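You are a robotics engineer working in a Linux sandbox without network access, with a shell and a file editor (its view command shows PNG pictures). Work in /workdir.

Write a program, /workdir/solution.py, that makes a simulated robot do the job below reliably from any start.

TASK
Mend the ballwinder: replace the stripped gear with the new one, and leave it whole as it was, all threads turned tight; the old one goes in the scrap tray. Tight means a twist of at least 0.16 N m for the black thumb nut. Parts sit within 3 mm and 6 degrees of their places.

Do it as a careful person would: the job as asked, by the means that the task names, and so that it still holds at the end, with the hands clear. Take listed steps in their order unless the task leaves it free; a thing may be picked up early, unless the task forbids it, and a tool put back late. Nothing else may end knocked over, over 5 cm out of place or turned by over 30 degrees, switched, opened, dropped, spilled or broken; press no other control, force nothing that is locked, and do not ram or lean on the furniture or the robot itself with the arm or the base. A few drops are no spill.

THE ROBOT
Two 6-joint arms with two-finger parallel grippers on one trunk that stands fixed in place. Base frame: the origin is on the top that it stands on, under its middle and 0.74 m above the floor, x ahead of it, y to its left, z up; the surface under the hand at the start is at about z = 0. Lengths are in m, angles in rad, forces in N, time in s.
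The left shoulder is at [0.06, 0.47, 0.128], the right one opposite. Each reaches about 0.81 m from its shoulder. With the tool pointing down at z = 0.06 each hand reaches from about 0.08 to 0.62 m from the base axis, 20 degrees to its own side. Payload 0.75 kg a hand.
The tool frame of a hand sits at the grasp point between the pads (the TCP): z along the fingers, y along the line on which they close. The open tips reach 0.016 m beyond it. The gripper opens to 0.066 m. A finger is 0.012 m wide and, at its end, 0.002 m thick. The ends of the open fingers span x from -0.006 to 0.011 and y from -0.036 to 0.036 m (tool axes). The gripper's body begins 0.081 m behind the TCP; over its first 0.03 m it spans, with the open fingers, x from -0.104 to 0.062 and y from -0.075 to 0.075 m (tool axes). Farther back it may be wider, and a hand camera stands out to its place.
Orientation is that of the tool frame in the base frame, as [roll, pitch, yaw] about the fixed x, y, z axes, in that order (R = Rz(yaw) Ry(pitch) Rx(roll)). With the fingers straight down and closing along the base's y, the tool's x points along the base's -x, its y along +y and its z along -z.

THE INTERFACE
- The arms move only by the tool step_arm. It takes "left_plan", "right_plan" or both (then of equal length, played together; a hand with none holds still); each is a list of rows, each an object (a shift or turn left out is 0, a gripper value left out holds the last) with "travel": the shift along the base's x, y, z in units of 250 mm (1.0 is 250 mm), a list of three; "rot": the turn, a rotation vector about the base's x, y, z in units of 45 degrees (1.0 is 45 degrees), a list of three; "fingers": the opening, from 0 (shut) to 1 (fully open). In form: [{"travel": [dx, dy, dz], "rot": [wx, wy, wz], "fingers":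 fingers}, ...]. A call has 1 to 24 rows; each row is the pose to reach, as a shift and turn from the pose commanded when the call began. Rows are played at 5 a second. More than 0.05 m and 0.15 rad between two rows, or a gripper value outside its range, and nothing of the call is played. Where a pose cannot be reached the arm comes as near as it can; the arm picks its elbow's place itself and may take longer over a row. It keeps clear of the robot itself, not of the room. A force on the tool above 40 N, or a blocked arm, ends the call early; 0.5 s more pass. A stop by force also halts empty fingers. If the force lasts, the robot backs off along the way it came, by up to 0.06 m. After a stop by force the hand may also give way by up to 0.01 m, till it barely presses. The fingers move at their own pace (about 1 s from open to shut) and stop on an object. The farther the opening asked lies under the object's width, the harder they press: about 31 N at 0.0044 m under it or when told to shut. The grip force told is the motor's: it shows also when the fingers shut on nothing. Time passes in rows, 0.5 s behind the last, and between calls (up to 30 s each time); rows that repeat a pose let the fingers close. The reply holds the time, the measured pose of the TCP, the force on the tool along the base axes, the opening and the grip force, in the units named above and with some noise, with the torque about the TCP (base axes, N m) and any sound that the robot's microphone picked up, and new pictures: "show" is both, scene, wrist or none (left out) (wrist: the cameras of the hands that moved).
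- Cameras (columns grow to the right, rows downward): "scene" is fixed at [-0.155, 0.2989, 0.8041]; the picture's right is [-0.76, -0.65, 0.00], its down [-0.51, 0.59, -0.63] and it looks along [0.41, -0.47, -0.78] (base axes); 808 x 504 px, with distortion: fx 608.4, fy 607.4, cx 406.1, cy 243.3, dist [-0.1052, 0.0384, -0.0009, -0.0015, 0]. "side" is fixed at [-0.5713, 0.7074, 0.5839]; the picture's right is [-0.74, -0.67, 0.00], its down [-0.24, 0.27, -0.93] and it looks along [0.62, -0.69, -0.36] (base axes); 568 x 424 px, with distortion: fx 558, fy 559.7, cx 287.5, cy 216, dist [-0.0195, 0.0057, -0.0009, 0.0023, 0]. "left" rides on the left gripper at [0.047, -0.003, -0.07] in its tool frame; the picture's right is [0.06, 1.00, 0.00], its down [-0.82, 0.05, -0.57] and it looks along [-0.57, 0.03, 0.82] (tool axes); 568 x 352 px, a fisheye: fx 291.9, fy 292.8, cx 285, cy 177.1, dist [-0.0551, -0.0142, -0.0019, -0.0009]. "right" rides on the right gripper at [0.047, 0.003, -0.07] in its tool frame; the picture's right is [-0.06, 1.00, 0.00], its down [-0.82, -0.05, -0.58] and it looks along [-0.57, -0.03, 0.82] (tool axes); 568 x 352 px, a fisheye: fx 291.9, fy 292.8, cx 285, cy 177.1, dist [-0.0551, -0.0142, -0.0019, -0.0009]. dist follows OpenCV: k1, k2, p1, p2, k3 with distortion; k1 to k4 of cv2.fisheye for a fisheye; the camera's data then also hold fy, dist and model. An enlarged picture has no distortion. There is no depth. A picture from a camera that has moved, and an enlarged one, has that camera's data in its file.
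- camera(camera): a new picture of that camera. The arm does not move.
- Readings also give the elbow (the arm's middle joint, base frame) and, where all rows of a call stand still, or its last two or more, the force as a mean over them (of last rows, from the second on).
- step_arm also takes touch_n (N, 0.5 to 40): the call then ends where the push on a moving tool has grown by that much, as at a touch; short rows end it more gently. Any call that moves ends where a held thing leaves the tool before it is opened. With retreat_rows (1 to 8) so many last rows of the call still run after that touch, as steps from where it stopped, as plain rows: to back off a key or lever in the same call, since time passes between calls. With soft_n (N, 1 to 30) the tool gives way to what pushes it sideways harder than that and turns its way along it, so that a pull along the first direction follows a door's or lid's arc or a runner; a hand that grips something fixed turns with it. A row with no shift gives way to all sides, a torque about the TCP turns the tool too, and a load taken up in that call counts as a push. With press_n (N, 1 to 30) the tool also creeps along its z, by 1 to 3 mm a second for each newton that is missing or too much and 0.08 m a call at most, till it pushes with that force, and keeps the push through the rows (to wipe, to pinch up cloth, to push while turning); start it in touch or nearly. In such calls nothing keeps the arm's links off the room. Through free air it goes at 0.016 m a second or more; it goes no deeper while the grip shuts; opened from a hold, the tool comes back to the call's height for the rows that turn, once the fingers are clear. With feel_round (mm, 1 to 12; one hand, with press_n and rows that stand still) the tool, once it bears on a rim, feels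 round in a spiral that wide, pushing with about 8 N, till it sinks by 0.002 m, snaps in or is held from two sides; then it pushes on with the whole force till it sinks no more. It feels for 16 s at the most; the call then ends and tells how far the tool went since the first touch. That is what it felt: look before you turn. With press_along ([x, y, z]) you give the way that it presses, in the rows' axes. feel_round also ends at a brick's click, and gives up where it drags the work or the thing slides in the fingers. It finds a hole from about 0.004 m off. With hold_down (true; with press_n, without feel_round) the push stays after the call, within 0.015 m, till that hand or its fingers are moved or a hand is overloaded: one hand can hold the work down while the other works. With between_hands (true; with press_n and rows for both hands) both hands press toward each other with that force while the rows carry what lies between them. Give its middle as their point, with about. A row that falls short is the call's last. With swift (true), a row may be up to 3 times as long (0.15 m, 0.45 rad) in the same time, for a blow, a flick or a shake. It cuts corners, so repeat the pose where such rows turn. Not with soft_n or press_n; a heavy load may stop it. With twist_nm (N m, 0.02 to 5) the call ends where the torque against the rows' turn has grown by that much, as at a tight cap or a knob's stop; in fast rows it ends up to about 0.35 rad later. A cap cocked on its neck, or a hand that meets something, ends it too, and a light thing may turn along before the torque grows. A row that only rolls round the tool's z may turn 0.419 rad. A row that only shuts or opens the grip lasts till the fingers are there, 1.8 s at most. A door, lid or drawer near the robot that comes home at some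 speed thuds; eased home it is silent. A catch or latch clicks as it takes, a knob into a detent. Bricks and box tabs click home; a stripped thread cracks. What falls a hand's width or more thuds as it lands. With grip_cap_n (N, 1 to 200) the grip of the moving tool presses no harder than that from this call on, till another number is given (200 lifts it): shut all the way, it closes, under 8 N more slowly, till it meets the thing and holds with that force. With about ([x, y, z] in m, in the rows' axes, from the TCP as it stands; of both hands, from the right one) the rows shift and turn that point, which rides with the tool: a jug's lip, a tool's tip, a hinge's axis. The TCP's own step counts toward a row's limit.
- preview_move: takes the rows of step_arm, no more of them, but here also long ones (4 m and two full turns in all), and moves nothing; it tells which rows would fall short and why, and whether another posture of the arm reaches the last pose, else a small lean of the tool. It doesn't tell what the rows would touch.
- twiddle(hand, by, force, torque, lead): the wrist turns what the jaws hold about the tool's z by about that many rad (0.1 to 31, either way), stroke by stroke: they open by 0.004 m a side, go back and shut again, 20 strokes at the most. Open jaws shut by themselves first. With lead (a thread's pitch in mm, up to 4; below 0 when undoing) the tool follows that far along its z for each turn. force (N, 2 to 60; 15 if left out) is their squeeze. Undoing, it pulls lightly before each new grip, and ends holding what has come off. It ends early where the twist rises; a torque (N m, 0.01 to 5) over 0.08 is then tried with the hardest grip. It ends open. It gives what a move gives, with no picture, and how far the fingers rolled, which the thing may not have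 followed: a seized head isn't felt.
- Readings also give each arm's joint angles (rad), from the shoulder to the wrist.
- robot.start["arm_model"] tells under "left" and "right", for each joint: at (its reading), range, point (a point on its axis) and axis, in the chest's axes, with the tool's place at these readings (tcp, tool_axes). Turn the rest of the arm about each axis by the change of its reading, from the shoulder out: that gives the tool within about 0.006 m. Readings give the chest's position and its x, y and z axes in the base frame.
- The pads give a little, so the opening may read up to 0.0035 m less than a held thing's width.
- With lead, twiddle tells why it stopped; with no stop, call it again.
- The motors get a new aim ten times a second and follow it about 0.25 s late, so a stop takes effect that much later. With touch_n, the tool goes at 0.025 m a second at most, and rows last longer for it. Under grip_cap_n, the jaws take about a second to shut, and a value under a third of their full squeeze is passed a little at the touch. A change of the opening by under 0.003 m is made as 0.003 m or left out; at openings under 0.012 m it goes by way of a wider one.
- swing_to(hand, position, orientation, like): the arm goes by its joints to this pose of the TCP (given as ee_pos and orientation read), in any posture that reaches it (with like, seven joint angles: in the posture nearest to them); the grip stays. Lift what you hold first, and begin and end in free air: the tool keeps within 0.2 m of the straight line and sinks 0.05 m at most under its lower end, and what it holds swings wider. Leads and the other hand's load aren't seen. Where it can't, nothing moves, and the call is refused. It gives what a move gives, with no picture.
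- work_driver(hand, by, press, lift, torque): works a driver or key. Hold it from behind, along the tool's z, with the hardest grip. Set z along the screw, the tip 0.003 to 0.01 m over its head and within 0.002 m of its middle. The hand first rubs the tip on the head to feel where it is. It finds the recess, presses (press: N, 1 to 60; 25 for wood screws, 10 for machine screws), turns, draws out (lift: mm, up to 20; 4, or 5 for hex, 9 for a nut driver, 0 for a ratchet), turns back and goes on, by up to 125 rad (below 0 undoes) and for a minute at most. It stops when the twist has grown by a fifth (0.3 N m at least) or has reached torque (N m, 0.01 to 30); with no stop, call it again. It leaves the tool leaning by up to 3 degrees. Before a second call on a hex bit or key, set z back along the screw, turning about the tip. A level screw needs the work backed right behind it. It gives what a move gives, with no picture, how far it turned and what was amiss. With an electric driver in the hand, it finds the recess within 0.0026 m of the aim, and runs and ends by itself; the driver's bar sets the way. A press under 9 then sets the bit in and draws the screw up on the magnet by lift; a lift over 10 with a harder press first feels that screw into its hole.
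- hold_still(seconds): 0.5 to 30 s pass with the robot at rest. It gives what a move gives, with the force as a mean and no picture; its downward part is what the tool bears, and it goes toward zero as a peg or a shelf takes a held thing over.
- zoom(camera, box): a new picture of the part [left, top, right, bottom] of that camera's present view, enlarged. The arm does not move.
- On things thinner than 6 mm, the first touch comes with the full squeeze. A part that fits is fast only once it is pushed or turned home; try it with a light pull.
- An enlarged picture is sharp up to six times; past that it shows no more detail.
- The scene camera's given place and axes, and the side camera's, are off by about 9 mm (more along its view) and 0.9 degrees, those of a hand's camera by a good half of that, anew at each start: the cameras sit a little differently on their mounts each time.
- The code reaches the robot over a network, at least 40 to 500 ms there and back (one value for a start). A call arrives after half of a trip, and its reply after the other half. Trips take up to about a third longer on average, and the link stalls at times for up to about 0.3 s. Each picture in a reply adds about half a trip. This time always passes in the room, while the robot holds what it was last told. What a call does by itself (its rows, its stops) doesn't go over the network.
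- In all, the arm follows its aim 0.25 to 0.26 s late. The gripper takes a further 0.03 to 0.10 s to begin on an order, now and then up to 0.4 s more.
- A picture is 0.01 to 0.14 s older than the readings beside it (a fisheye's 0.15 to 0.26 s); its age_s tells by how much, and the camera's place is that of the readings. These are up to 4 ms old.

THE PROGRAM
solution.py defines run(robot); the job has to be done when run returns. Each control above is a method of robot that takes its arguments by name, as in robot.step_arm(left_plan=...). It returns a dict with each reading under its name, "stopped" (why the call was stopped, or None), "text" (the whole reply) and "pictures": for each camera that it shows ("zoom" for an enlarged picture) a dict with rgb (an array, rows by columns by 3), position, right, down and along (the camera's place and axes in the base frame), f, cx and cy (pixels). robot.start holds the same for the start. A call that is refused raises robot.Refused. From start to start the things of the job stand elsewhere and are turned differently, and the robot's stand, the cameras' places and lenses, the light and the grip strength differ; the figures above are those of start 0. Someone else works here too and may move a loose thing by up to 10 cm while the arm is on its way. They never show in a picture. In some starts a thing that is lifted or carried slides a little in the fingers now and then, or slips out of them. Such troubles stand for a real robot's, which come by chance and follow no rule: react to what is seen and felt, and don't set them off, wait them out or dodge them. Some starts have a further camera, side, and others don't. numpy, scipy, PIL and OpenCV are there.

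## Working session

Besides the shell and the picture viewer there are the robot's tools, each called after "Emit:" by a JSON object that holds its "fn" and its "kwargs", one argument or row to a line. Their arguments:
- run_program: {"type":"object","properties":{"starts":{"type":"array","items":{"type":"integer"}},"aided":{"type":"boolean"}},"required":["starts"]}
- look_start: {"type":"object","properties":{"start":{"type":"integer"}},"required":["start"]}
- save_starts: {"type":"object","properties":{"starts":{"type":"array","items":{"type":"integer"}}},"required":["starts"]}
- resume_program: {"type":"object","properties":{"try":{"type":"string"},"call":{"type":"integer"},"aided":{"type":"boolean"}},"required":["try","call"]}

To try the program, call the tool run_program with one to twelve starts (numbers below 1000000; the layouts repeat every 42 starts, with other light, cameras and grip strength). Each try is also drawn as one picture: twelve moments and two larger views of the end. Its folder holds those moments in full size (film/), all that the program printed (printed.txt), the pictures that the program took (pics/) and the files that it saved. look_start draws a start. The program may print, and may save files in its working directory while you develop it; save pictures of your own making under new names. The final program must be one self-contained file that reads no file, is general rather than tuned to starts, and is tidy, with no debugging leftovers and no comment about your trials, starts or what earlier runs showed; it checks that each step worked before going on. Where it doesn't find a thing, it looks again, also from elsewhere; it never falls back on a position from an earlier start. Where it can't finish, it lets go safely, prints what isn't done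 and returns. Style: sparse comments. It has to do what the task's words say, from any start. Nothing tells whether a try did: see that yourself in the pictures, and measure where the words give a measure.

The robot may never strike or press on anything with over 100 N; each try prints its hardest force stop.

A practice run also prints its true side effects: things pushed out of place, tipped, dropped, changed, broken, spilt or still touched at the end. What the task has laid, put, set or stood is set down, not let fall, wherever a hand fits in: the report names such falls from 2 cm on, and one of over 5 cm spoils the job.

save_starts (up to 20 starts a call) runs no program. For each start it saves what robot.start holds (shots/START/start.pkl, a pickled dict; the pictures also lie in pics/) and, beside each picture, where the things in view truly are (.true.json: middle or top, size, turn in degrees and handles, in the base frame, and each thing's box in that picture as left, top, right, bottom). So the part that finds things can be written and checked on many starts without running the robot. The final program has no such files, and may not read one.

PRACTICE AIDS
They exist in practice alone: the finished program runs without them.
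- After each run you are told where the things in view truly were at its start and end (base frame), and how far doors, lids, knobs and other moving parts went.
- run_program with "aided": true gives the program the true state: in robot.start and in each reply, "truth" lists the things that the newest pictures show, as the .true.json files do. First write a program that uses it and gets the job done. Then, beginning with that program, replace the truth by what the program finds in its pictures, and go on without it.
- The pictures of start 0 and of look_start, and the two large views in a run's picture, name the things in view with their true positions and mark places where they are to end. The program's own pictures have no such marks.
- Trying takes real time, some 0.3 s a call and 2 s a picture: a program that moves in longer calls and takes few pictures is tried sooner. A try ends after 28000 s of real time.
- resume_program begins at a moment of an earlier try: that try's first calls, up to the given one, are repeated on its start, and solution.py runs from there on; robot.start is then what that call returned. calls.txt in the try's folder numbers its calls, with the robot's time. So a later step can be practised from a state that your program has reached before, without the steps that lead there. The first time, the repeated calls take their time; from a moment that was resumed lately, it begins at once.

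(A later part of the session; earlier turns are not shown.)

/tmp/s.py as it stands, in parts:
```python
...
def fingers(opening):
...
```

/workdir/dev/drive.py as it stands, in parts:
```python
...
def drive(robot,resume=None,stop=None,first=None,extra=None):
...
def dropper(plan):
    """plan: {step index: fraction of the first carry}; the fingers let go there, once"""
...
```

Emit:
{"fn": "run_program", "kwargs": {
  "starts": [157,158,159,162,163,164,176,177,189,203],
  "aided": true
}}

```text
start 157: the program ran to its end; ended at 1376 s after 1334 calls; force stops 0; side effects: none; picture: runs/053_start157/film.png
truly, at the start (base frame, m): large drive gear middle [0.14, 0.097, 0.035], turned -90.0 degrees; spindle pinion middle [0.14, 0.009, 0.035], turned -90.0 degrees; new gear middle [0.041, -0.17, 0.01], turned 18.0 degrees; bridge plate middle [0.14, 0.05, 0.042], turned -90.0 degrees; black thumb nut middle [0.14, 0.15, 0.052], turned -90.0 degrees; black thumb nut middle [0.14, -0.05, 0.052], turned -90.0 degrees; ballwinder crank middle [0.119, 0.097, 0.073], turned -90.0 degrees; winding cone middle [0.14, 0.009, 0.094], turned -90.0 degrees; stripped gear middle [0.14, 0.041, 0.028], turned -90.0 degrees; scrap tray top [0.179, -0.167, 0.004], turned -127.0 degrees; leaflet middle [0.393, 0.091, 0.133], turned -87.0 degrees; scrap tray middle [0.179, -0.167, 0.013], turned -127.0 degrees; ballwinder base middle [0.14, 0.05, 0.029], turned -90.0 degrees
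truly, at the end (base frame, m): large drive gear middle [0.138, 0.096, 0.035], turned -91.0 degrees; spindle pinion middle [0.138, 0.008, 0.035], turned -87.0 degrees; new gear middle [0.138, 0.04, 0.028], turned -108.0 degrees; bridge plate middle [0.138, 0.048, 0.042], turned -90.0 degrees; black thumb nut middle [0.138, 0.149, 0.052], turned -177.0 degrees; black thumb nut middle [0.137, -0.051, 0.052], turned 113.0 degrees; ballwinder crank middle [0.118, 0.096, 0.073], turned -90.0 degrees; winding cone middle [0.138, 0.008, 0.094], turned 1.0 degrees; stripped gear middle [0.179, -0.167, 0.014], turned -69.0 degrees; scrap tray top [0.179, -0.167, 0.004], turned -127.0 degrees; scrap tray middle [0.179, -0.167, 0.013], turned -127.0 degrees; leaflet middle [0.393, 0.091, 0.133], turned -87.0 degrees; ballwinder base middle [0.138, 0.049, 0.029], turned -90.0 degrees
ALL DONE
real 1987

start 158: the program ran to its end; ended at 1384 s after 1396 calls; force stops 0; side effects: none; picture: runs/053_start158/film.png
truly, at the start (base frame, m): large drive gear middle [0.14, 0.097, 0.035], turned -90.0 degrees; spindle pinion middle [0.14, 0.009, 0.035], turned -90.0 degrees; new gear middle [0.043, -0.277, 0.01], turned -40.0 degrees; bridge plate middle [0.14, 0.05, 0.042], turned -90.0 degrees; black thumb nut middle [0.14, 0.15, 0.052], turned -90.0 degrees; black thumb nut middle [0.14, -0.05, 0.052], turned -90.0 degrees; ballwinder crank middle [0.119, 0.097, 0.073], turned -90.0 degrees; winding cone middle [0.14, 0.009, 0.094], turned -90.0 degrees; stripped gear middle [0.14, 0.041, 0.028], turned -90.0 degrees; scrap tray top [0.193, -0.31, 0.004], turned -77.0 degrees; leaflet middle [0.452, 0.035, 0.133], turned -107.0 degrees; scrap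 tray middle [0.193, -0.31, 0.013], turned -77.0 degrees; ballwinder base middle [0.14, 0.05, 0.029], turned -90.0 degrees
truly, at the end (base frame, m): large drive gear middle [0.137, 0.097, 0.035], turned -88.0 degrees; spindle pinion middle [0.138, 0.009, 0.035], turned -73.0 degrees; new gear middle [0.138, 0.042, 0.028], turned -59.0 degrees; bridge plate middle [0.137, 0.05, 0.042], turned -89.0 degrees; black thumb nut middle [0.136, 0.151, 0.052], turned 63.0 degrees; black thumb nut middle [0.138, -0.049, 0.052], turned 81.0 degrees; ballwinder crank middle [0.116, 0.099, 0.073], turned -93.0 degrees; winding cone middle [0.138, 0.009, 0.094], turned 46.0 degrees; stripped gear middle [0.195, -0.31, 0.014], turned -145.0 degrees; scrap tray top [0.193, -0.31, 0.004], turned -77.0 degrees; scrap tray middle [0.193, -0.31, 0.013], turned -77.0 degrees; ballwinder base middle [0.137, 0.051, 0.029], turned -89.0 degrees
ALL DONE
real 1967

start 159: the program ran to its end; ended at 1454 s after 1355 calls; force stops 0; side effects: none; picture: runs/053_start159/film.png
truly, at the start (base frame, m): large drive gear middle [0.14, 0.097, 0.035], turned -90.0 degrees; spindle pinion middle [0.14, 0.009, 0.035], turned -90.0 degrees; new gear middle [0.059, -0.22, 0.01], turned -89.0 degrees; bridge plate middle [0.14, 0.05, 0.042], turned -90.0 degrees; black thumb nut middle [0.14, 0.15, 0.052], turned -90.0 degrees; black thumb nut middle [0.14, -0.05, 0.052], turned -90.0 degrees; ballwinder crank middle [0.119, 0.097, 0.073], turned -90.0 degrees; winding cone middle [0.14, 0.009, 0.094], turned -90.0 degrees; stripped gear middle [0.14, 0.041, 0.028], turned -90.0 degrees; scrap tray top [0.178, -0.279, 0.004], turned -120.0 degrees; leaflet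 middle [0.42, 0.106, 0.133], turned -107.0 degrees; ballwinder base middle [0.14, 0.05, 0.029], turned -90.0 degrees; scrap tray middle [0.178, -0.279, 0.013], turned -120.0 degrees
truly, at the end (base frame, m): large drive gear middle [0.139, 0.094, 0.035], turned -90.0 degrees; spindle pinion middle [0.138, 0.006, 0.035], turned -75.0 degrees; new gear middle [0.138, 0.038, 0.028], turned -126.0 degrees; bridge plate middle [0.138, 0.046, 0.042], turned -90.0 degrees; black thumb nut middle [0.139, 0.147, 0.052], turned 81.0 degrees; black thumb nut middle [0.137, -0.053, 0.052], turned -178.0 degrees; ballwinder crank middle [0.118, 0.094, 0.073], turned -91.0 degrees; winding cone middle [0.138, 0.006, 0.094], turned 32.0 degrees; stripped gear middle [0.179, -0.282, 0.014], turned 156.0 degrees; scrap tray top [0.178, -0.279, 0.004], turned -120.0 degrees; scrap tray middle [0.178, -0.279, 0.013], turned -120.0 degrees; leaflet middle [0.42, 0.106, 0.133], turned -107.0 degrees; ballwinder base middle [0.138, 0.047, 0.029], turned -90.0 degrees
ALL DONE
real 2026

start 162: the program ran to its end; ended at 1682 s after 1304 calls; force stops 1, the hardest at 40 N; side effects: none; picture: runs/053_start162/film.png
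truly, at the start (base frame, m): large drive gear middle [0.14, 0.097, 0.035], turned -90.0 degrees; spindle pinion middle [0.14, 0.009, 0.035], turned -90.0 degrees; new gear middle [0.051, -0.215, 0.01], turned -12.0 degrees; bridge plate middle [0.14, 0.05, 0.042], turned -90.0 degrees; black thumb nut middle [0.14, 0.15, 0.052], turned -90.0 degrees; black thumb nut middle [0.14, -0.05, 0.052], turned -90.0 degrees; ballwinder crank middle [0.119, 0.097, 0.073], turned -90.0 degrees; winding cone middle [0.14, 0.009, 0.094], turned -90.0 degrees; stripped gear middle [0.14, 0.041, 0.028], turned -90.0 degrees; scrap tray top [0.218, -0.25, 0.004], turned -84.0 degrees; leaflet middle [0.463, -0.073, 0.133], turned -110.0 degrees; scrap tray middle [0.218, -0.25, 0.013], turned -84.0 degrees; ballwinder base middle [0.14, 0.05, 0.029], turned -90.0 degrees
truly, at the end (base frame, m): large drive gear middle [0.138, 0.093, 0.035], turned -89.0 degrees; spindle pinion middle [0.137, 0.005, 0.035], turned -86.0 degrees; new gear middle [0.137, 0.037, 0.028], turned 5.0 degrees; bridge plate middle [0.137, 0.045, 0.042], turned -90.0 degrees; black thumb nut middle [0.138, 0.146, 0.052], turned 81.0 degrees; black thumb nut middle [0.137, -0.054, 0.052], turned 172.0 degrees; ballwinder crank middle [0.117, 0.093, 0.073], turned -91.0 degrees; winding cone middle [0.137, 0.005, 0.094], turned 34.0 degrees; stripped gear middle [0.218, -0.249, 0.014], turned -159.0 degrees; scrap tray top [0.218, -0.25, 0.004], turned -84.0 degrees; scrap tray middle [0.218, -0.25, 0.013], turned -84.0 degrees; ballwinder base middle [0.137, 0.046, 0.029], turned -90.0 degrees; leaflet middle [0.463, -0.073, 0.133], turned -110.0 degrees
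ALL DONE
real 2234

start 163: the program ran to its end; ended at 1794 s after 1423 calls; force stops 0; side effects: none; picture: runs/053_start163/film.png
truly, at the start (base frame, m): large drive gear middle [0.14, 0.097, 0.035], turned -90.0 degrees; spindle pinion middle [0.14, 0.009, 0.035], turned -90.0 degrees; new gear middle [0.043, -0.272, 0.01], turned 122.0 degrees; bridge plate middle [0.14, 0.05, 0.042], turned -90.0 degrees; black thumb nut middle [0.14, 0.15, 0.052], turned -90.0 degrees; black thumb nut middle [0.14, -0.05, 0.052], turned -90.0 degrees; ballwinder crank middle [0.119, 0.097, 0.073], turned -90.0 degrees; winding cone middle [0.14, 0.009, 0.094], turned -90.0 degrees; stripped gear middle [0.14, 0.041, 0.028], turned -90.0 degrees; scrap tray top [0.15, -0.302, 0.004], turned -108.0 degrees; leaflet middle [0.395, 0.152, 0.133], turned -106.0 degrees; ballwinder base middle [0.14, 0.05, 0.029], turned -90.0 degrees; scrap tray middle [0.15, -0.302, 0.013], turned -108.0 degrees
truly, at the end (base frame, m): large drive gear middle [0.139, 0.097, 0.035], turned -90.0 degrees; spindle pinion middle [0.139, 0.009, 0.035], turned -76.0 degrees; new gear middle [0.139, 0.041, 0.028], turned 103.0 degrees; bridge plate middle [0.139, 0.049, 0.042], turned -90.0 degrees; black thumb nut middle [0.139, 0.15, 0.052], turned -33.0 degrees; black thumb nut middle [0.139, -0.05, 0.052], turned -149.0 degrees; ballwinder crank middle [0.118, 0.097, 0.073], turned -91.0 degrees; winding cone middle [0.139, 0.009, 0.094], turned 49.0 degrees; stripped gear middle [0.153, -0.301, 0.014], turned -175.0 degrees; scrap tray top [0.15, -0.301, 0.004], turned -108.0 degrees; scrap tray middle [0.15, -0.301, 0.013], turned -108.0 degrees; leaflet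 middle [0.395, 0.152, 0.133], turned -106.0 degrees; ballwinder base middle [0.139, 0.05, 0.029], turned -90.0 degrees
Setback: the nut by the crank slipped out of the fingers.
Setback: something is in the way under the bridge.
ALL DONE
real 2529

start 164: the program ran to its end; ended at 1707 s after 1699 calls; force stops 0; side effects: none; picture: runs/053_start164/film.png
truly, at the start (base frame, m): large drive gear middle [0.14, 0.097, 0.035], turned -90.0 degrees; spindle pinion middle [0.14, 0.009, 0.035], turned -90.0 degrees; new gear middle [0.142, -0.216, 0.01], turned 14.0 degrees; bridge plate middle [0.14, 0.05, 0.042], turned -90.0 degrees; black thumb nut middle [0.14, 0.15, 0.052], turned -90.0 degrees; black thumb nut middle [0.14, -0.05, 0.052], turned -90.0 degrees; ballwinder crank middle [0.119, 0.097, 0.073], turned -90.0 degrees; winding cone middle [0.14, 0.009, 0.094], turned -90.0 degrees; stripped gear middle [0.14, 0.041, 0.028], turned -90.0 degrees; scrap tray top [0.306, -0.173, 0.004], turned -74.0 degrees; leaflet middle [0.333, 0.181, 0.133], turned -88.0 degrees; scrap tray middle [0.306, -0.173, 0.013], turned -74.0 degrees; ballwinder base middle [0.14, 0.05, 0.029], turned -90.0 degrees
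truly, at the end (base frame, m): large drive gear middle [0.139, 0.091, 0.035], turned -91.0 degrees; spindle pinion middle [0.137, 0.003, 0.035], turned -106.0 degrees; new gear middle [0.137, 0.036, 0.028], turned 23.0 degrees; bridge plate middle [0.138, 0.044, 0.042], turned -91.0 degrees; black thumb nut middle [0.14, 0.144, 0.052], turned -16.0 degrees; black thumb nut middle [0.135, -0.055, 0.052], turned 78.0 degrees; ballwinder crank middle [0.118, 0.092, 0.073], turned -92.0 degrees; winding cone middle [0.137, 0.003, 0.094], turned 48.0 degrees; stripped gear middle [0.305, -0.173, 0.014], turned -144.0 degrees; scrap tray top [0.306, -0.173, 0.004], turned -74.0 degrees; leaflet middle [0.333, 0.181, 0.133], turned -88.0 degrees; scrap tray middle [0.306, -0.173, 0.013], turned -74.0 degrees; ballwinder base middle [0.137, 0.044, 0.029], turned -91.0 degrees
Setback: the fingers have left the nut by the cone.
Setback: something is in the way under the crank.
Setback: something is in the way under the crank.
Setback: something is in the way under the crank.
Setback: the bridge slipped out of the fingers.
ALL DONE
real 2410

start 176: the program ran to its end; ended at 1481 s after 1452 calls; force stops 0; side effects: none; picture: runs/053_start176/film.png
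truly, at the start (base frame, m): large drive gear middle [0.11, -0.097, 0.035], turned 90.0 degrees; spindle pinion middle [0.11, -0.009, 0.035], turned 90.0 degrees; new gear middle [0.019, 0.115, 0.01], turned -133.0 degrees; bridge plate middle [0.11, -0.05, 0.042], turned 90.0 degrees; black thumb nut middle [0.11, -0.15, 0.052], turned 90.0 degrees; black thumb nut middle [0.11, 0.05, 0.052], turned 90.0 degrees; ballwinder crank middle [0.131, -0.097, 0.073], turned 90.0 degrees; winding cone middle [0.11, -0.009, 0.094], turned 90.0 degrees; stripped gear middle [0.11, -0.041, 0.028], turned 90.0 degrees; scrap tray top [0.204, 0.273, 0.004], turned -29.0 degrees; scrap tray middle [0.204, 0.273, 0.013], turned -29.0 degrees; ballwinder base middle [0.11, -0.05, 0.029], turned 90.0 degrees
truly, at the end (base frame, m): large drive gear middle [0.109, -0.093, 0.035], turned 92.0 degrees; spindle pinion middle [0.108, -0.005, 0.035], turned 76.0 degrees; new gear middle [0.108, -0.037, 0.028], turned 31.0 degrees; bridge plate middle [0.108, -0.046, 0.042], turned 91.0 degrees; black thumb nut middle [0.109, -0.146, 0.052], turned -3.0 degrees; black thumb nut middle [0.107, 0.054, 0.052], turned -137.0 degrees; ballwinder crank middle [0.129, -0.093, 0.073], turned 91.0 degrees; winding cone middle [0.108, -0.005, 0.094], turned -16.0 degrees; stripped gear middle [0.205, 0.272, 0.014], turned 81.0 degrees; scrap tray top [0.204, 0.273, 0.004], turned -29.0 degrees; scrap tray middle [0.204, 0.273, 0.013], turned -29.0 degrees; ballwinder base middle [0.108, -0.046, 0.029], turned 91.0 degrees
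ALL DONE
real 2100

start 177: the program ran to its end; ended at 1510 s after 1356 calls; force stops 0; side effects: none; picture: runs/053_start177/film.png
truly, at the start (base frame, m): large drive gear middle [0.16, -0.097, 0.035], turned 90.0 degrees; spindle pinion middle [0.16, -0.009, 0.035], turned 90.0 degrees; new gear middle [0.201, 0.239, 0.01], turned 15.0 degrees; bridge plate middle [0.16, -0.05, 0.042], turned 90.0 degrees; black thumb nut middle [0.16, -0.15, 0.052], turned 90.0 degrees; black thumb nut middle [0.16, 0.05, 0.052], turned 90.0 degrees; ballwinder crank middle [0.181, -0.097, 0.073], turned 90.0 degrees; winding cone middle [0.16, -0.009, 0.094], turned 90.0 degrees; stripped gear middle [0.16, -0.041, 0.028], turned 90.0 degrees; scrap tray top [0.02, 0.28, 0.004], turned 96.0 degrees; ballwinder base middle [0.16, -0.05, 0.029], turned 90.0 degrees; scrap tray middle [0.02, 0.28, 0.013], turned 96.0 degrees
truly, at the end (base frame, m): large drive gear middle [0.157, -0.091, 0.035], turned 91.0 degrees; spindle pinion middle [0.156, -0.003, 0.035], turned 77.0 degrees; new gear middle [0.157, -0.036, 0.028], turned -2.0 degrees; bridge plate middle [0.157, -0.044, 0.042], turned 91.0 degrees; black thumb nut middle [0.158, -0.144, 0.052], turned 166.0 degrees; black thumb nut middle [0.156, 0.056, 0.052], turned 151.0 degrees; ballwinder crank middle [0.178, -0.091, 0.073], turned 91.0 degrees; winding cone middle [0.156, -0.003, 0.094], turned -17.0 degrees; stripped gear middle [0.019, 0.281, 0.014], turned 21.0 degrees; scrap tray top [0.02, 0.28, 0.004], turned 96.0 degrees; scrap tray middle [0.02, 0.28, 0.013], turned 96.0 degrees; ballwinder base middle [0.157, -0.044, 0.029], turned 91.0 degrees
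ALL DONE
real 2138

start 189: the program ran to its end; ended at 1804 s after 1498 calls; force stops 0; side effects: none; picture: runs/053_start189/film.png
truly, at the start (base frame, m): large drive gear middle [0.11, -0.147, 0.035], turned 90.0 degrees; spindle pinion middle [0.11, -0.059, 0.035], turned 90.0 degrees; new gear middle [0.239, 0.097, 0.01], turned -23.0 degrees; bridge plate middle [0.11, -0.1, 0.042], turned 90.0 degrees; black thumb nut middle [0.11, -0.2, 0.052], turned 90.0 degrees; black thumb nut middle [0.11, 0.0, 0.052], turned 90.0 degrees; ballwinder crank middle [0.131, -0.147, 0.073], turned 90.0 degrees; winding cone middle [0.11, -0.059, 0.094], turned 90.0 degrees; stripped gear middle [0.11, -0.091, 0.028], turned 90.0 degrees; scrap tray top [0.06, 0.256, 0.004], turned 53.0 degrees; ballwinder base middle [0.11, -0.1, 0.029], turned 90.0 degrees; scrap tray middle [0.06, 0.256, 0.013], turned 53.0 degrees
truly, at the end (base frame, m): large drive gear middle [0.109, -0.144, 0.035], turned 91.0 degrees; spindle pinion middle [0.109, -0.056, 0.035], turned 92.0 degrees; new gear middle [0.109, -0.088, 0.028], turned -24.0 degrees; bridge plate middle [0.109, -0.097, 0.042], turned 90.0 degrees; black thumb nut middle [0.109, -0.197, 0.052], turned -71.0 degrees; black thumb nut middle [0.109, 0.003, 0.052], turned 127.0 degrees; ballwinder crank middle [0.13, -0.144, 0.073], turned 91.0 degrees; winding cone middle [0.109, -0.056, 0.094], turned -141.0 degrees; stripped gear middle [0.06, 0.255, 0.014], turned 110.0 degrees; scrap tray top [0.06, 0.256, 0.004], turned 53.0 degrees; scrap tray middle [0.06, 0.256, 0.013], turned 53.0 degrees; ballwinder base middle [0.109, -0.097, 0.029], turned 90.0 degrees
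ALL DONE
real 2448

start 203: the program ran to its end; ended at 1927 s after 1658 calls; force stops 0; side effects: none; picture: runs/053_start203/film.png
truly, at the start (base frame, m): large drive gear middle [0.11, -0.147, 0.035], turned 90.0 degrees; spindle pinion middle [0.11, -0.059, 0.035], turned 90.0 degrees; new gear middle [0.249, -0.006, 0.01], turned 31.0 degrees; bridge plate middle [0.11, -0.1, 0.042], turned 90.0 degrees; black thumb nut middle [0.11, -0.2, 0.052], turned 90.0 degrees; black thumb nut middle [0.11, 0.0, 0.052], turned 90.0 degrees; ballwinder crank middle [0.131, -0.147, 0.073], turned 90.0 degrees; winding cone middle [0.11, -0.059, 0.094], turned 90.0 degrees; stripped gear middle [0.11, -0.091, 0.028], turned 90.0 degrees; scrap tray top [0.047, 0.232, 0.004], turned -147.0 degrees; ballwinder base middle [0.11, -0.1, 0.029], turned 90.0 degrees; scrap tray middle [0.047, 0.232, 0.013], turned -147.0 degrees
truly, at the end (base frame, m): large drive gear middle [0.106, -0.157, 0.035], turned 97.0 degrees; spindle pinion middle [0.098, -0.07, 0.035], turned 88.0 degrees; new gear middle [0.101, -0.101, 0.028], turned 62.0 degrees; bridge plate middle [0.102, -0.11, 0.042], turned 95.0 degrees; black thumb nut middle [0.11, -0.21, 0.052], turned -56.0 degrees; black thumb nut middle [0.093, -0.011, 0.052], turned -156.0 degrees; ballwinder crank middle [0.126, -0.155, 0.073], turned 95.0 degrees; winding cone middle [0.098, -0.07, 0.094], turned -49.0 degrees; stripped gear middle [0.048, 0.233, 0.014], turned 81.0 degrees; scrap tray top [0.047, 0.232, 0.004], turned -147.0 degrees; scrap tray middle [0.047, 0.232, 0.013], turned -147.0 degrees; ballwinder base middle [0.101, -0.111, 0.029], turned 95.0 degrees
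Setback: the nut by the cone came off its stud.
Setback: something is in the way under the bridge.
ALL DONE
real 2761
```

```bash
cd /workdir; cp dev/built_051.py solution.py; grep -c MOVED runs/053*/trace.txt | sed 's/.*start//;s/.trace.txt//' | tr '\n' ' '; echo; grep -c "isn't where" runs/053*/trace.txt | sed 's/.*start//;s/.trace.txt//' | tr '\n' ' '; echo; sh() { sed 's/nut by the crank/nutA/;s/nut by the cone/nutB/;s/-0\.0/0/g;s/\b0\.0\b/0/g;s/\b0\././g' | cut -c1-170; }; for s in 163 164 203; do echo "== $s"; grep "SETBACK\|OFFSET\|=====\|thud\| place " runs/053_start$s/trace.txt | grep -v "isn't where" | sh | cut -c1-70 | tr '\n' ';'; echo; done; grep -B14 "way under the bridge" runs/053_start163/trace.txt | sh; grep -B9 "way under the bridge" runs/053_start203/trace.txt | sh; grep -m1 -B9 "way under the crank" runs/053_start164/trace.txt | sh; grep -B3 "passed its limit" runs/053_start162/trace.txt | sh
```

```text
157:5 158:6 159:6 162:6 163:6 164:5 176:6 177:6 189:6 203:6 
157:5 158:6 159:6 162:6 163:6 164:5 176:6 177:5 189:6 203:5 
== 163
0 ===== 0 survey the table t=0 real=0;33 ===== 1 take off the cone t=38 real=45;79 place cone [136.0 -152.0] 30 43;79 OFFSET cone [49.1 -36.3] [185.1 -188.3];98 ===== 2 take off the nutB t=119 real=185;247 place nutB [104.0 -120.0] 75 32;247 OFFSET nutB [-61.8 -68.1] [42.2 -188.1];268 ===== 3 take off the crank t=335 real=477;321 OFFSET crank [-13.5 79.0] [84.8 279.9];341 ===== 4 take off the nutA t=425 real=641;519 place nutA [96.0 216.0] 30 32;519 OFFSET nutA [-53.7 33.6] [42.3 249.6];521 SETBACK the nutA slipped out of the fingers;536 ===== 5 take off the bridge t=688 real=986;566 place bridge [56.0 208.0] -120 16;566 OFFSET bridge [22.9 91.2] [78.9 299.2];579 SETBACK something is in the way under the bridge;584 place bridge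 [224.0 240.0] -90 15;605 ===== 6 scrap the stripped gear t=766 real=1086;657 ===== 7 fit the new gear t=825 real=1161;741 ===== 8 fit the bridge t=921 real=1280;844 ===== 9 tighten the nutA t=1035 real=1429;1031 ===== 10 tighten the nutB t=1314 real=1868;1245 ===== 11 fit the crank t=1582 real=2244;1332 ===== 12 fit the cone t=1692 real=2398;1420 ===== 13 move the hands clear t=1788 real=2524;
== 164
0 ===== 0 survey the table t=0 real=0;33 ===== 1 take off the cone t=31 real=39;81 place cone [64.0 -144.0] 45 43;81 OFFSET cone [-50.6 -34.6] [13.4 -178.6];101 ===== 2 take off the nutB t=100 real=163;219 SETBACK the fingers have left the nutB;336 place nutB [112.0 -128.0] 30 32;336 OFFSET nutB [94.2 .1] [206.2 -127.9];356 ===== 3 take off the crank t=370 real=540;405 OFFSET crank [-98.1 3.7] [16.1 199.3];426 ===== 4 take off the nutA t=443 real=675;468 SETBACK something is in the way under the crank;481 SETBACK something is in the way under the crank;494 SETBACK something is in the way under the crank;500 place crank [21.4 117.6] 150 27;673 place nutA [176.0 216.0] 45 31;673 OFFSET nutA [-56.0 55.0] [120.0 271.0];692 ===== 5 take off the bridge t=728 real=1084;718 SETBACK the bridge slipped out of the fingers;763 place bridge [24.0 232.0] -120 14;782 ===== 6 scrap the stripped gear t=813 real=1189;837 ===== 7 fit the new gear t=866 real=1251;942 ===== 8 fit the bridge t=959 real=1374;1059 ===== 9 tighten the nutA t=1055 real=1524;1269 ===== 10 tighten the nutB t=1274 real=1824;1479 ===== 11 fit the crank t=1498 real=2132;1582 ===== 12 fit the cone t=1602 real=2264;1696 ===== 13 move the hands clear t=1703 real=2406;
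== 203
0 ===== 0 survey the table t=0 real=0;33 ===== 1 take off the cone t=37 real=43;76 place cone [120.0 96.0] -30 43;76 OFFSET cone [56.7 39.8] [176.7 135.8];94 ===== 2 take off the nutB t=108 real=167;323 SETBACK the nutB came off its stud;326 place nutB [200.0 -88.0] 120 30;326 OFFSET nutB [40.9 -84.6] [240.9 -172.6];350 ===== 3 take off the crank t=418 real=643;458 OFFSET crank [-58.8 -16.5] [19.7 -283.2];478 ===== 4 take off the nutA t=552 real=922;507 place crank [17.8 -214.3] -129 25;702 place nutA [184.0 -272.0] -165 31;702 OFFSET nutA [28.5 -82.6] [212.5 -354.6];720 ===== 5 take off the bridge t=857 real=1318;749 place bridge [-8.0 -256.0] 135 16;749 OFFSET bridge [76.1 -60.1] [68.1 -316.1];762 SETBACK something is in the way under the bridge;765 place bridge [208.0 -208.0] 105 4;788 ===== 6 scrap the stripped gear t=929 real=1408;837 ===== 7 fit the new gear t=982 real=1473;924 ===== 8 fit the bridge t=1074 real=1580;1009 ===== 9 tighten the nutA t=1170 real=1695;1201 ===== 10 tighten the nutB t=1398 real=2028;1509 ===== 11 fit the crank t=1770 real=2542;1571 ===== 12 fit the cone t=1833 real=2642;1655 ===== 13 move the hands clear t=1922 real=2756;
571 look l no winder
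571 locate bridge [.3 .5 .2 19.2 -11.6 -.7] .90 .85 True true-est [247.8 47.6 -3.5] tilt 0
573 !! step_arm left hand out of reach, approached as far as the arm can: row 1 (row 1: the arm would meet the robot's body; short by .009 m and .052 rad)
574 !! step_arm left hand out of reach, approached as far as the arm can: row 1 (row 1: the arm would meet the robot's body; short by .008 m and .052 rad)
574   sink [1.6 -3.0 20.9 1.2 -2.5 -2.1] [5.3 -5.0 5.5]
575   sink [1.5 -3.1 20.6 .8 -2.4 -2.0] [6.4 -6.3 7.5]
576 !! step_arm left hand out of reach, approached as far as the arm can: row 1 (row 1: the arm would meet the robot's body; short by .004 m and .017 rad)
576   sink [1.6 -3.1 20.6 .7 -2.4 -1.9] [6.3 -5.8 6.6]
577 !! step_arm left hand out of reach, approached as far as the arm can: row 1 (row 1: the arm would meet the robot's body; short by .004 m and .017 rad)
577   sink [1.6 -3.1 20.6 .7 -2.4 -1.9] [6.0 -6.6 6.4]
578 !! step_arm left hand out of reach, approached as far as the arm can: row 1 (row 1: the arm would meet the robot's body; short by .004 m and .017 rad)
578   sink [1.6 -3.1 20.6 .7 -2.4 -1.9] [6.2 -6.8 6.8]
579 !! step_arm left hand out of reach, approached as far as the arm can: row 1 (row 1: the arm would meet the robot's body; short by .004 m and .017 rad)
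579   sink [1.6 -3.1 20.6 .7 -2.4 -1.9] [6.2 -7.0 5.2]
579 SETBACK something is in the way under the bridge
758   sink [2.1 1.5 19.2 -.2 -1.9 .6] [3.7 4.1 2.5]
759 !! step_arm right hand out of reach, approached as far as the arm can: row 1 (row 1: the arm would meet the robot's body; short by .003 m and .017 rad)
759   sink [2.1 1.5 19.2 -.2 -1.9 .6] [4.5 4.4 3.4]
760 !! step_arm right hand out of reach, approached as far as the arm can: row 1 (row 1: the arm would meet the robot's body; short by .003 m and .017 rad)
760   sink [2.1 1.5 19.2 -.2 -1.9 .6] [4.7 3.6 2.2]
761 !! step_arm right hand out of reach, approached as far as the arm can: row 1 (row 1: the arm would meet the robot's body; short by .003 m and .017 rad)
761   sink [2.1 1.5 19.2 -.2 -1.9 .6] [4.3 3.7 2.0]
762 !! step_arm right hand out of reach, approached as far as the arm can: row 1 (row 1: the arm would meet the robot's body; short by .003 m and .017 rad)
762   sink [2.1 1.5 19.2 -.2 -1.9 .6] [4.9 4.2 2.2]
762 SETBACK something is in the way under the bridge
456 hand up l tip [-101.4 -164.2 7.5] ax [39.0 -.5] roll -1.3 F [-3.7 -3.8 -.1] Tz .03 op 15.3
460 look l [-.3 0 0 -.1 0 0] [.2 -.1 -.1] .82
460 locate crank [.7 -1.1 .5 -.2 -.3 -1.0] .72 .58 True true-est [-1.1 5.8 -1.7] tilt 91
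460 route left [118.2 152.3 85.0] roll -1.8 lack 0 z [78.1 85.0]
465 look l [.5 .4 .3 .1 .1 -.4] [0 -.6 .4] .79
465 locate crank [1.7 -.8 .9 -.1 -.9 1.7] .63 .39 True true-est [-.4 -2.5 -.5] tilt 2
466   sink [-.4 -1.4 17.7 -.1 0 0] [.9 -.2 3.2]
467   sink [-1.1 -2.1 17.0 -.6 .2 -.2] [-.1 -.3 8.0]
468   sink [-1.4 -3.1 15.6 -1.3 .6 -.7] [0 1.6 13.0]
468 SETBACK something is in the way under the crank
65 hand up r tip [40.7 -.2 114.3] ax [-.2 .2] roll -2.2 F [-1.1 -2.4 -19.0] Tz 04 op 25.7
67 !! step_arm heard: pop
67 hand up r tip [35.1 .5 135.2] ax [.2 3.0] roll -2.2 F [.2 1.0 -2.9] Tz .01 op 25.7
69 !! step_arm stopped in row 1 (left hand): the force on the tool passed its limit at 40 N (the readings are from after the stop)=
```

```bash
cd /workdir && rm -rf runs/05[0-2]*/pics; cat > dev/stub_drop.py <<'E'
import sys; sys.path.insert(0,'/workdir/dev')
from drive import *
PLANS={42:{2:.5,7:.4,9:.7},69:{5:.4,8:.95,9:.3},51:{3:.7,8:.3,9:.9}}
def run(robot):
    import builtins
    out=builtins.print
    builtins.print=lambda *a,**k: None if str(a[0]).endswith("slipped out of the fingers.") else out(*a,**k)
    n=int(os.getcwd().split("start")[-1]);rng=np.random.default_rng(n)
    plan={(n+4*i)%12+1:rng.uniform(.1,1) for i in range(3)}
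    drive(robot,first=dropper(PLANS.get(n,plan)))
E
cp dev/stub_drop.py solution.py
```

```text
(no output)
```

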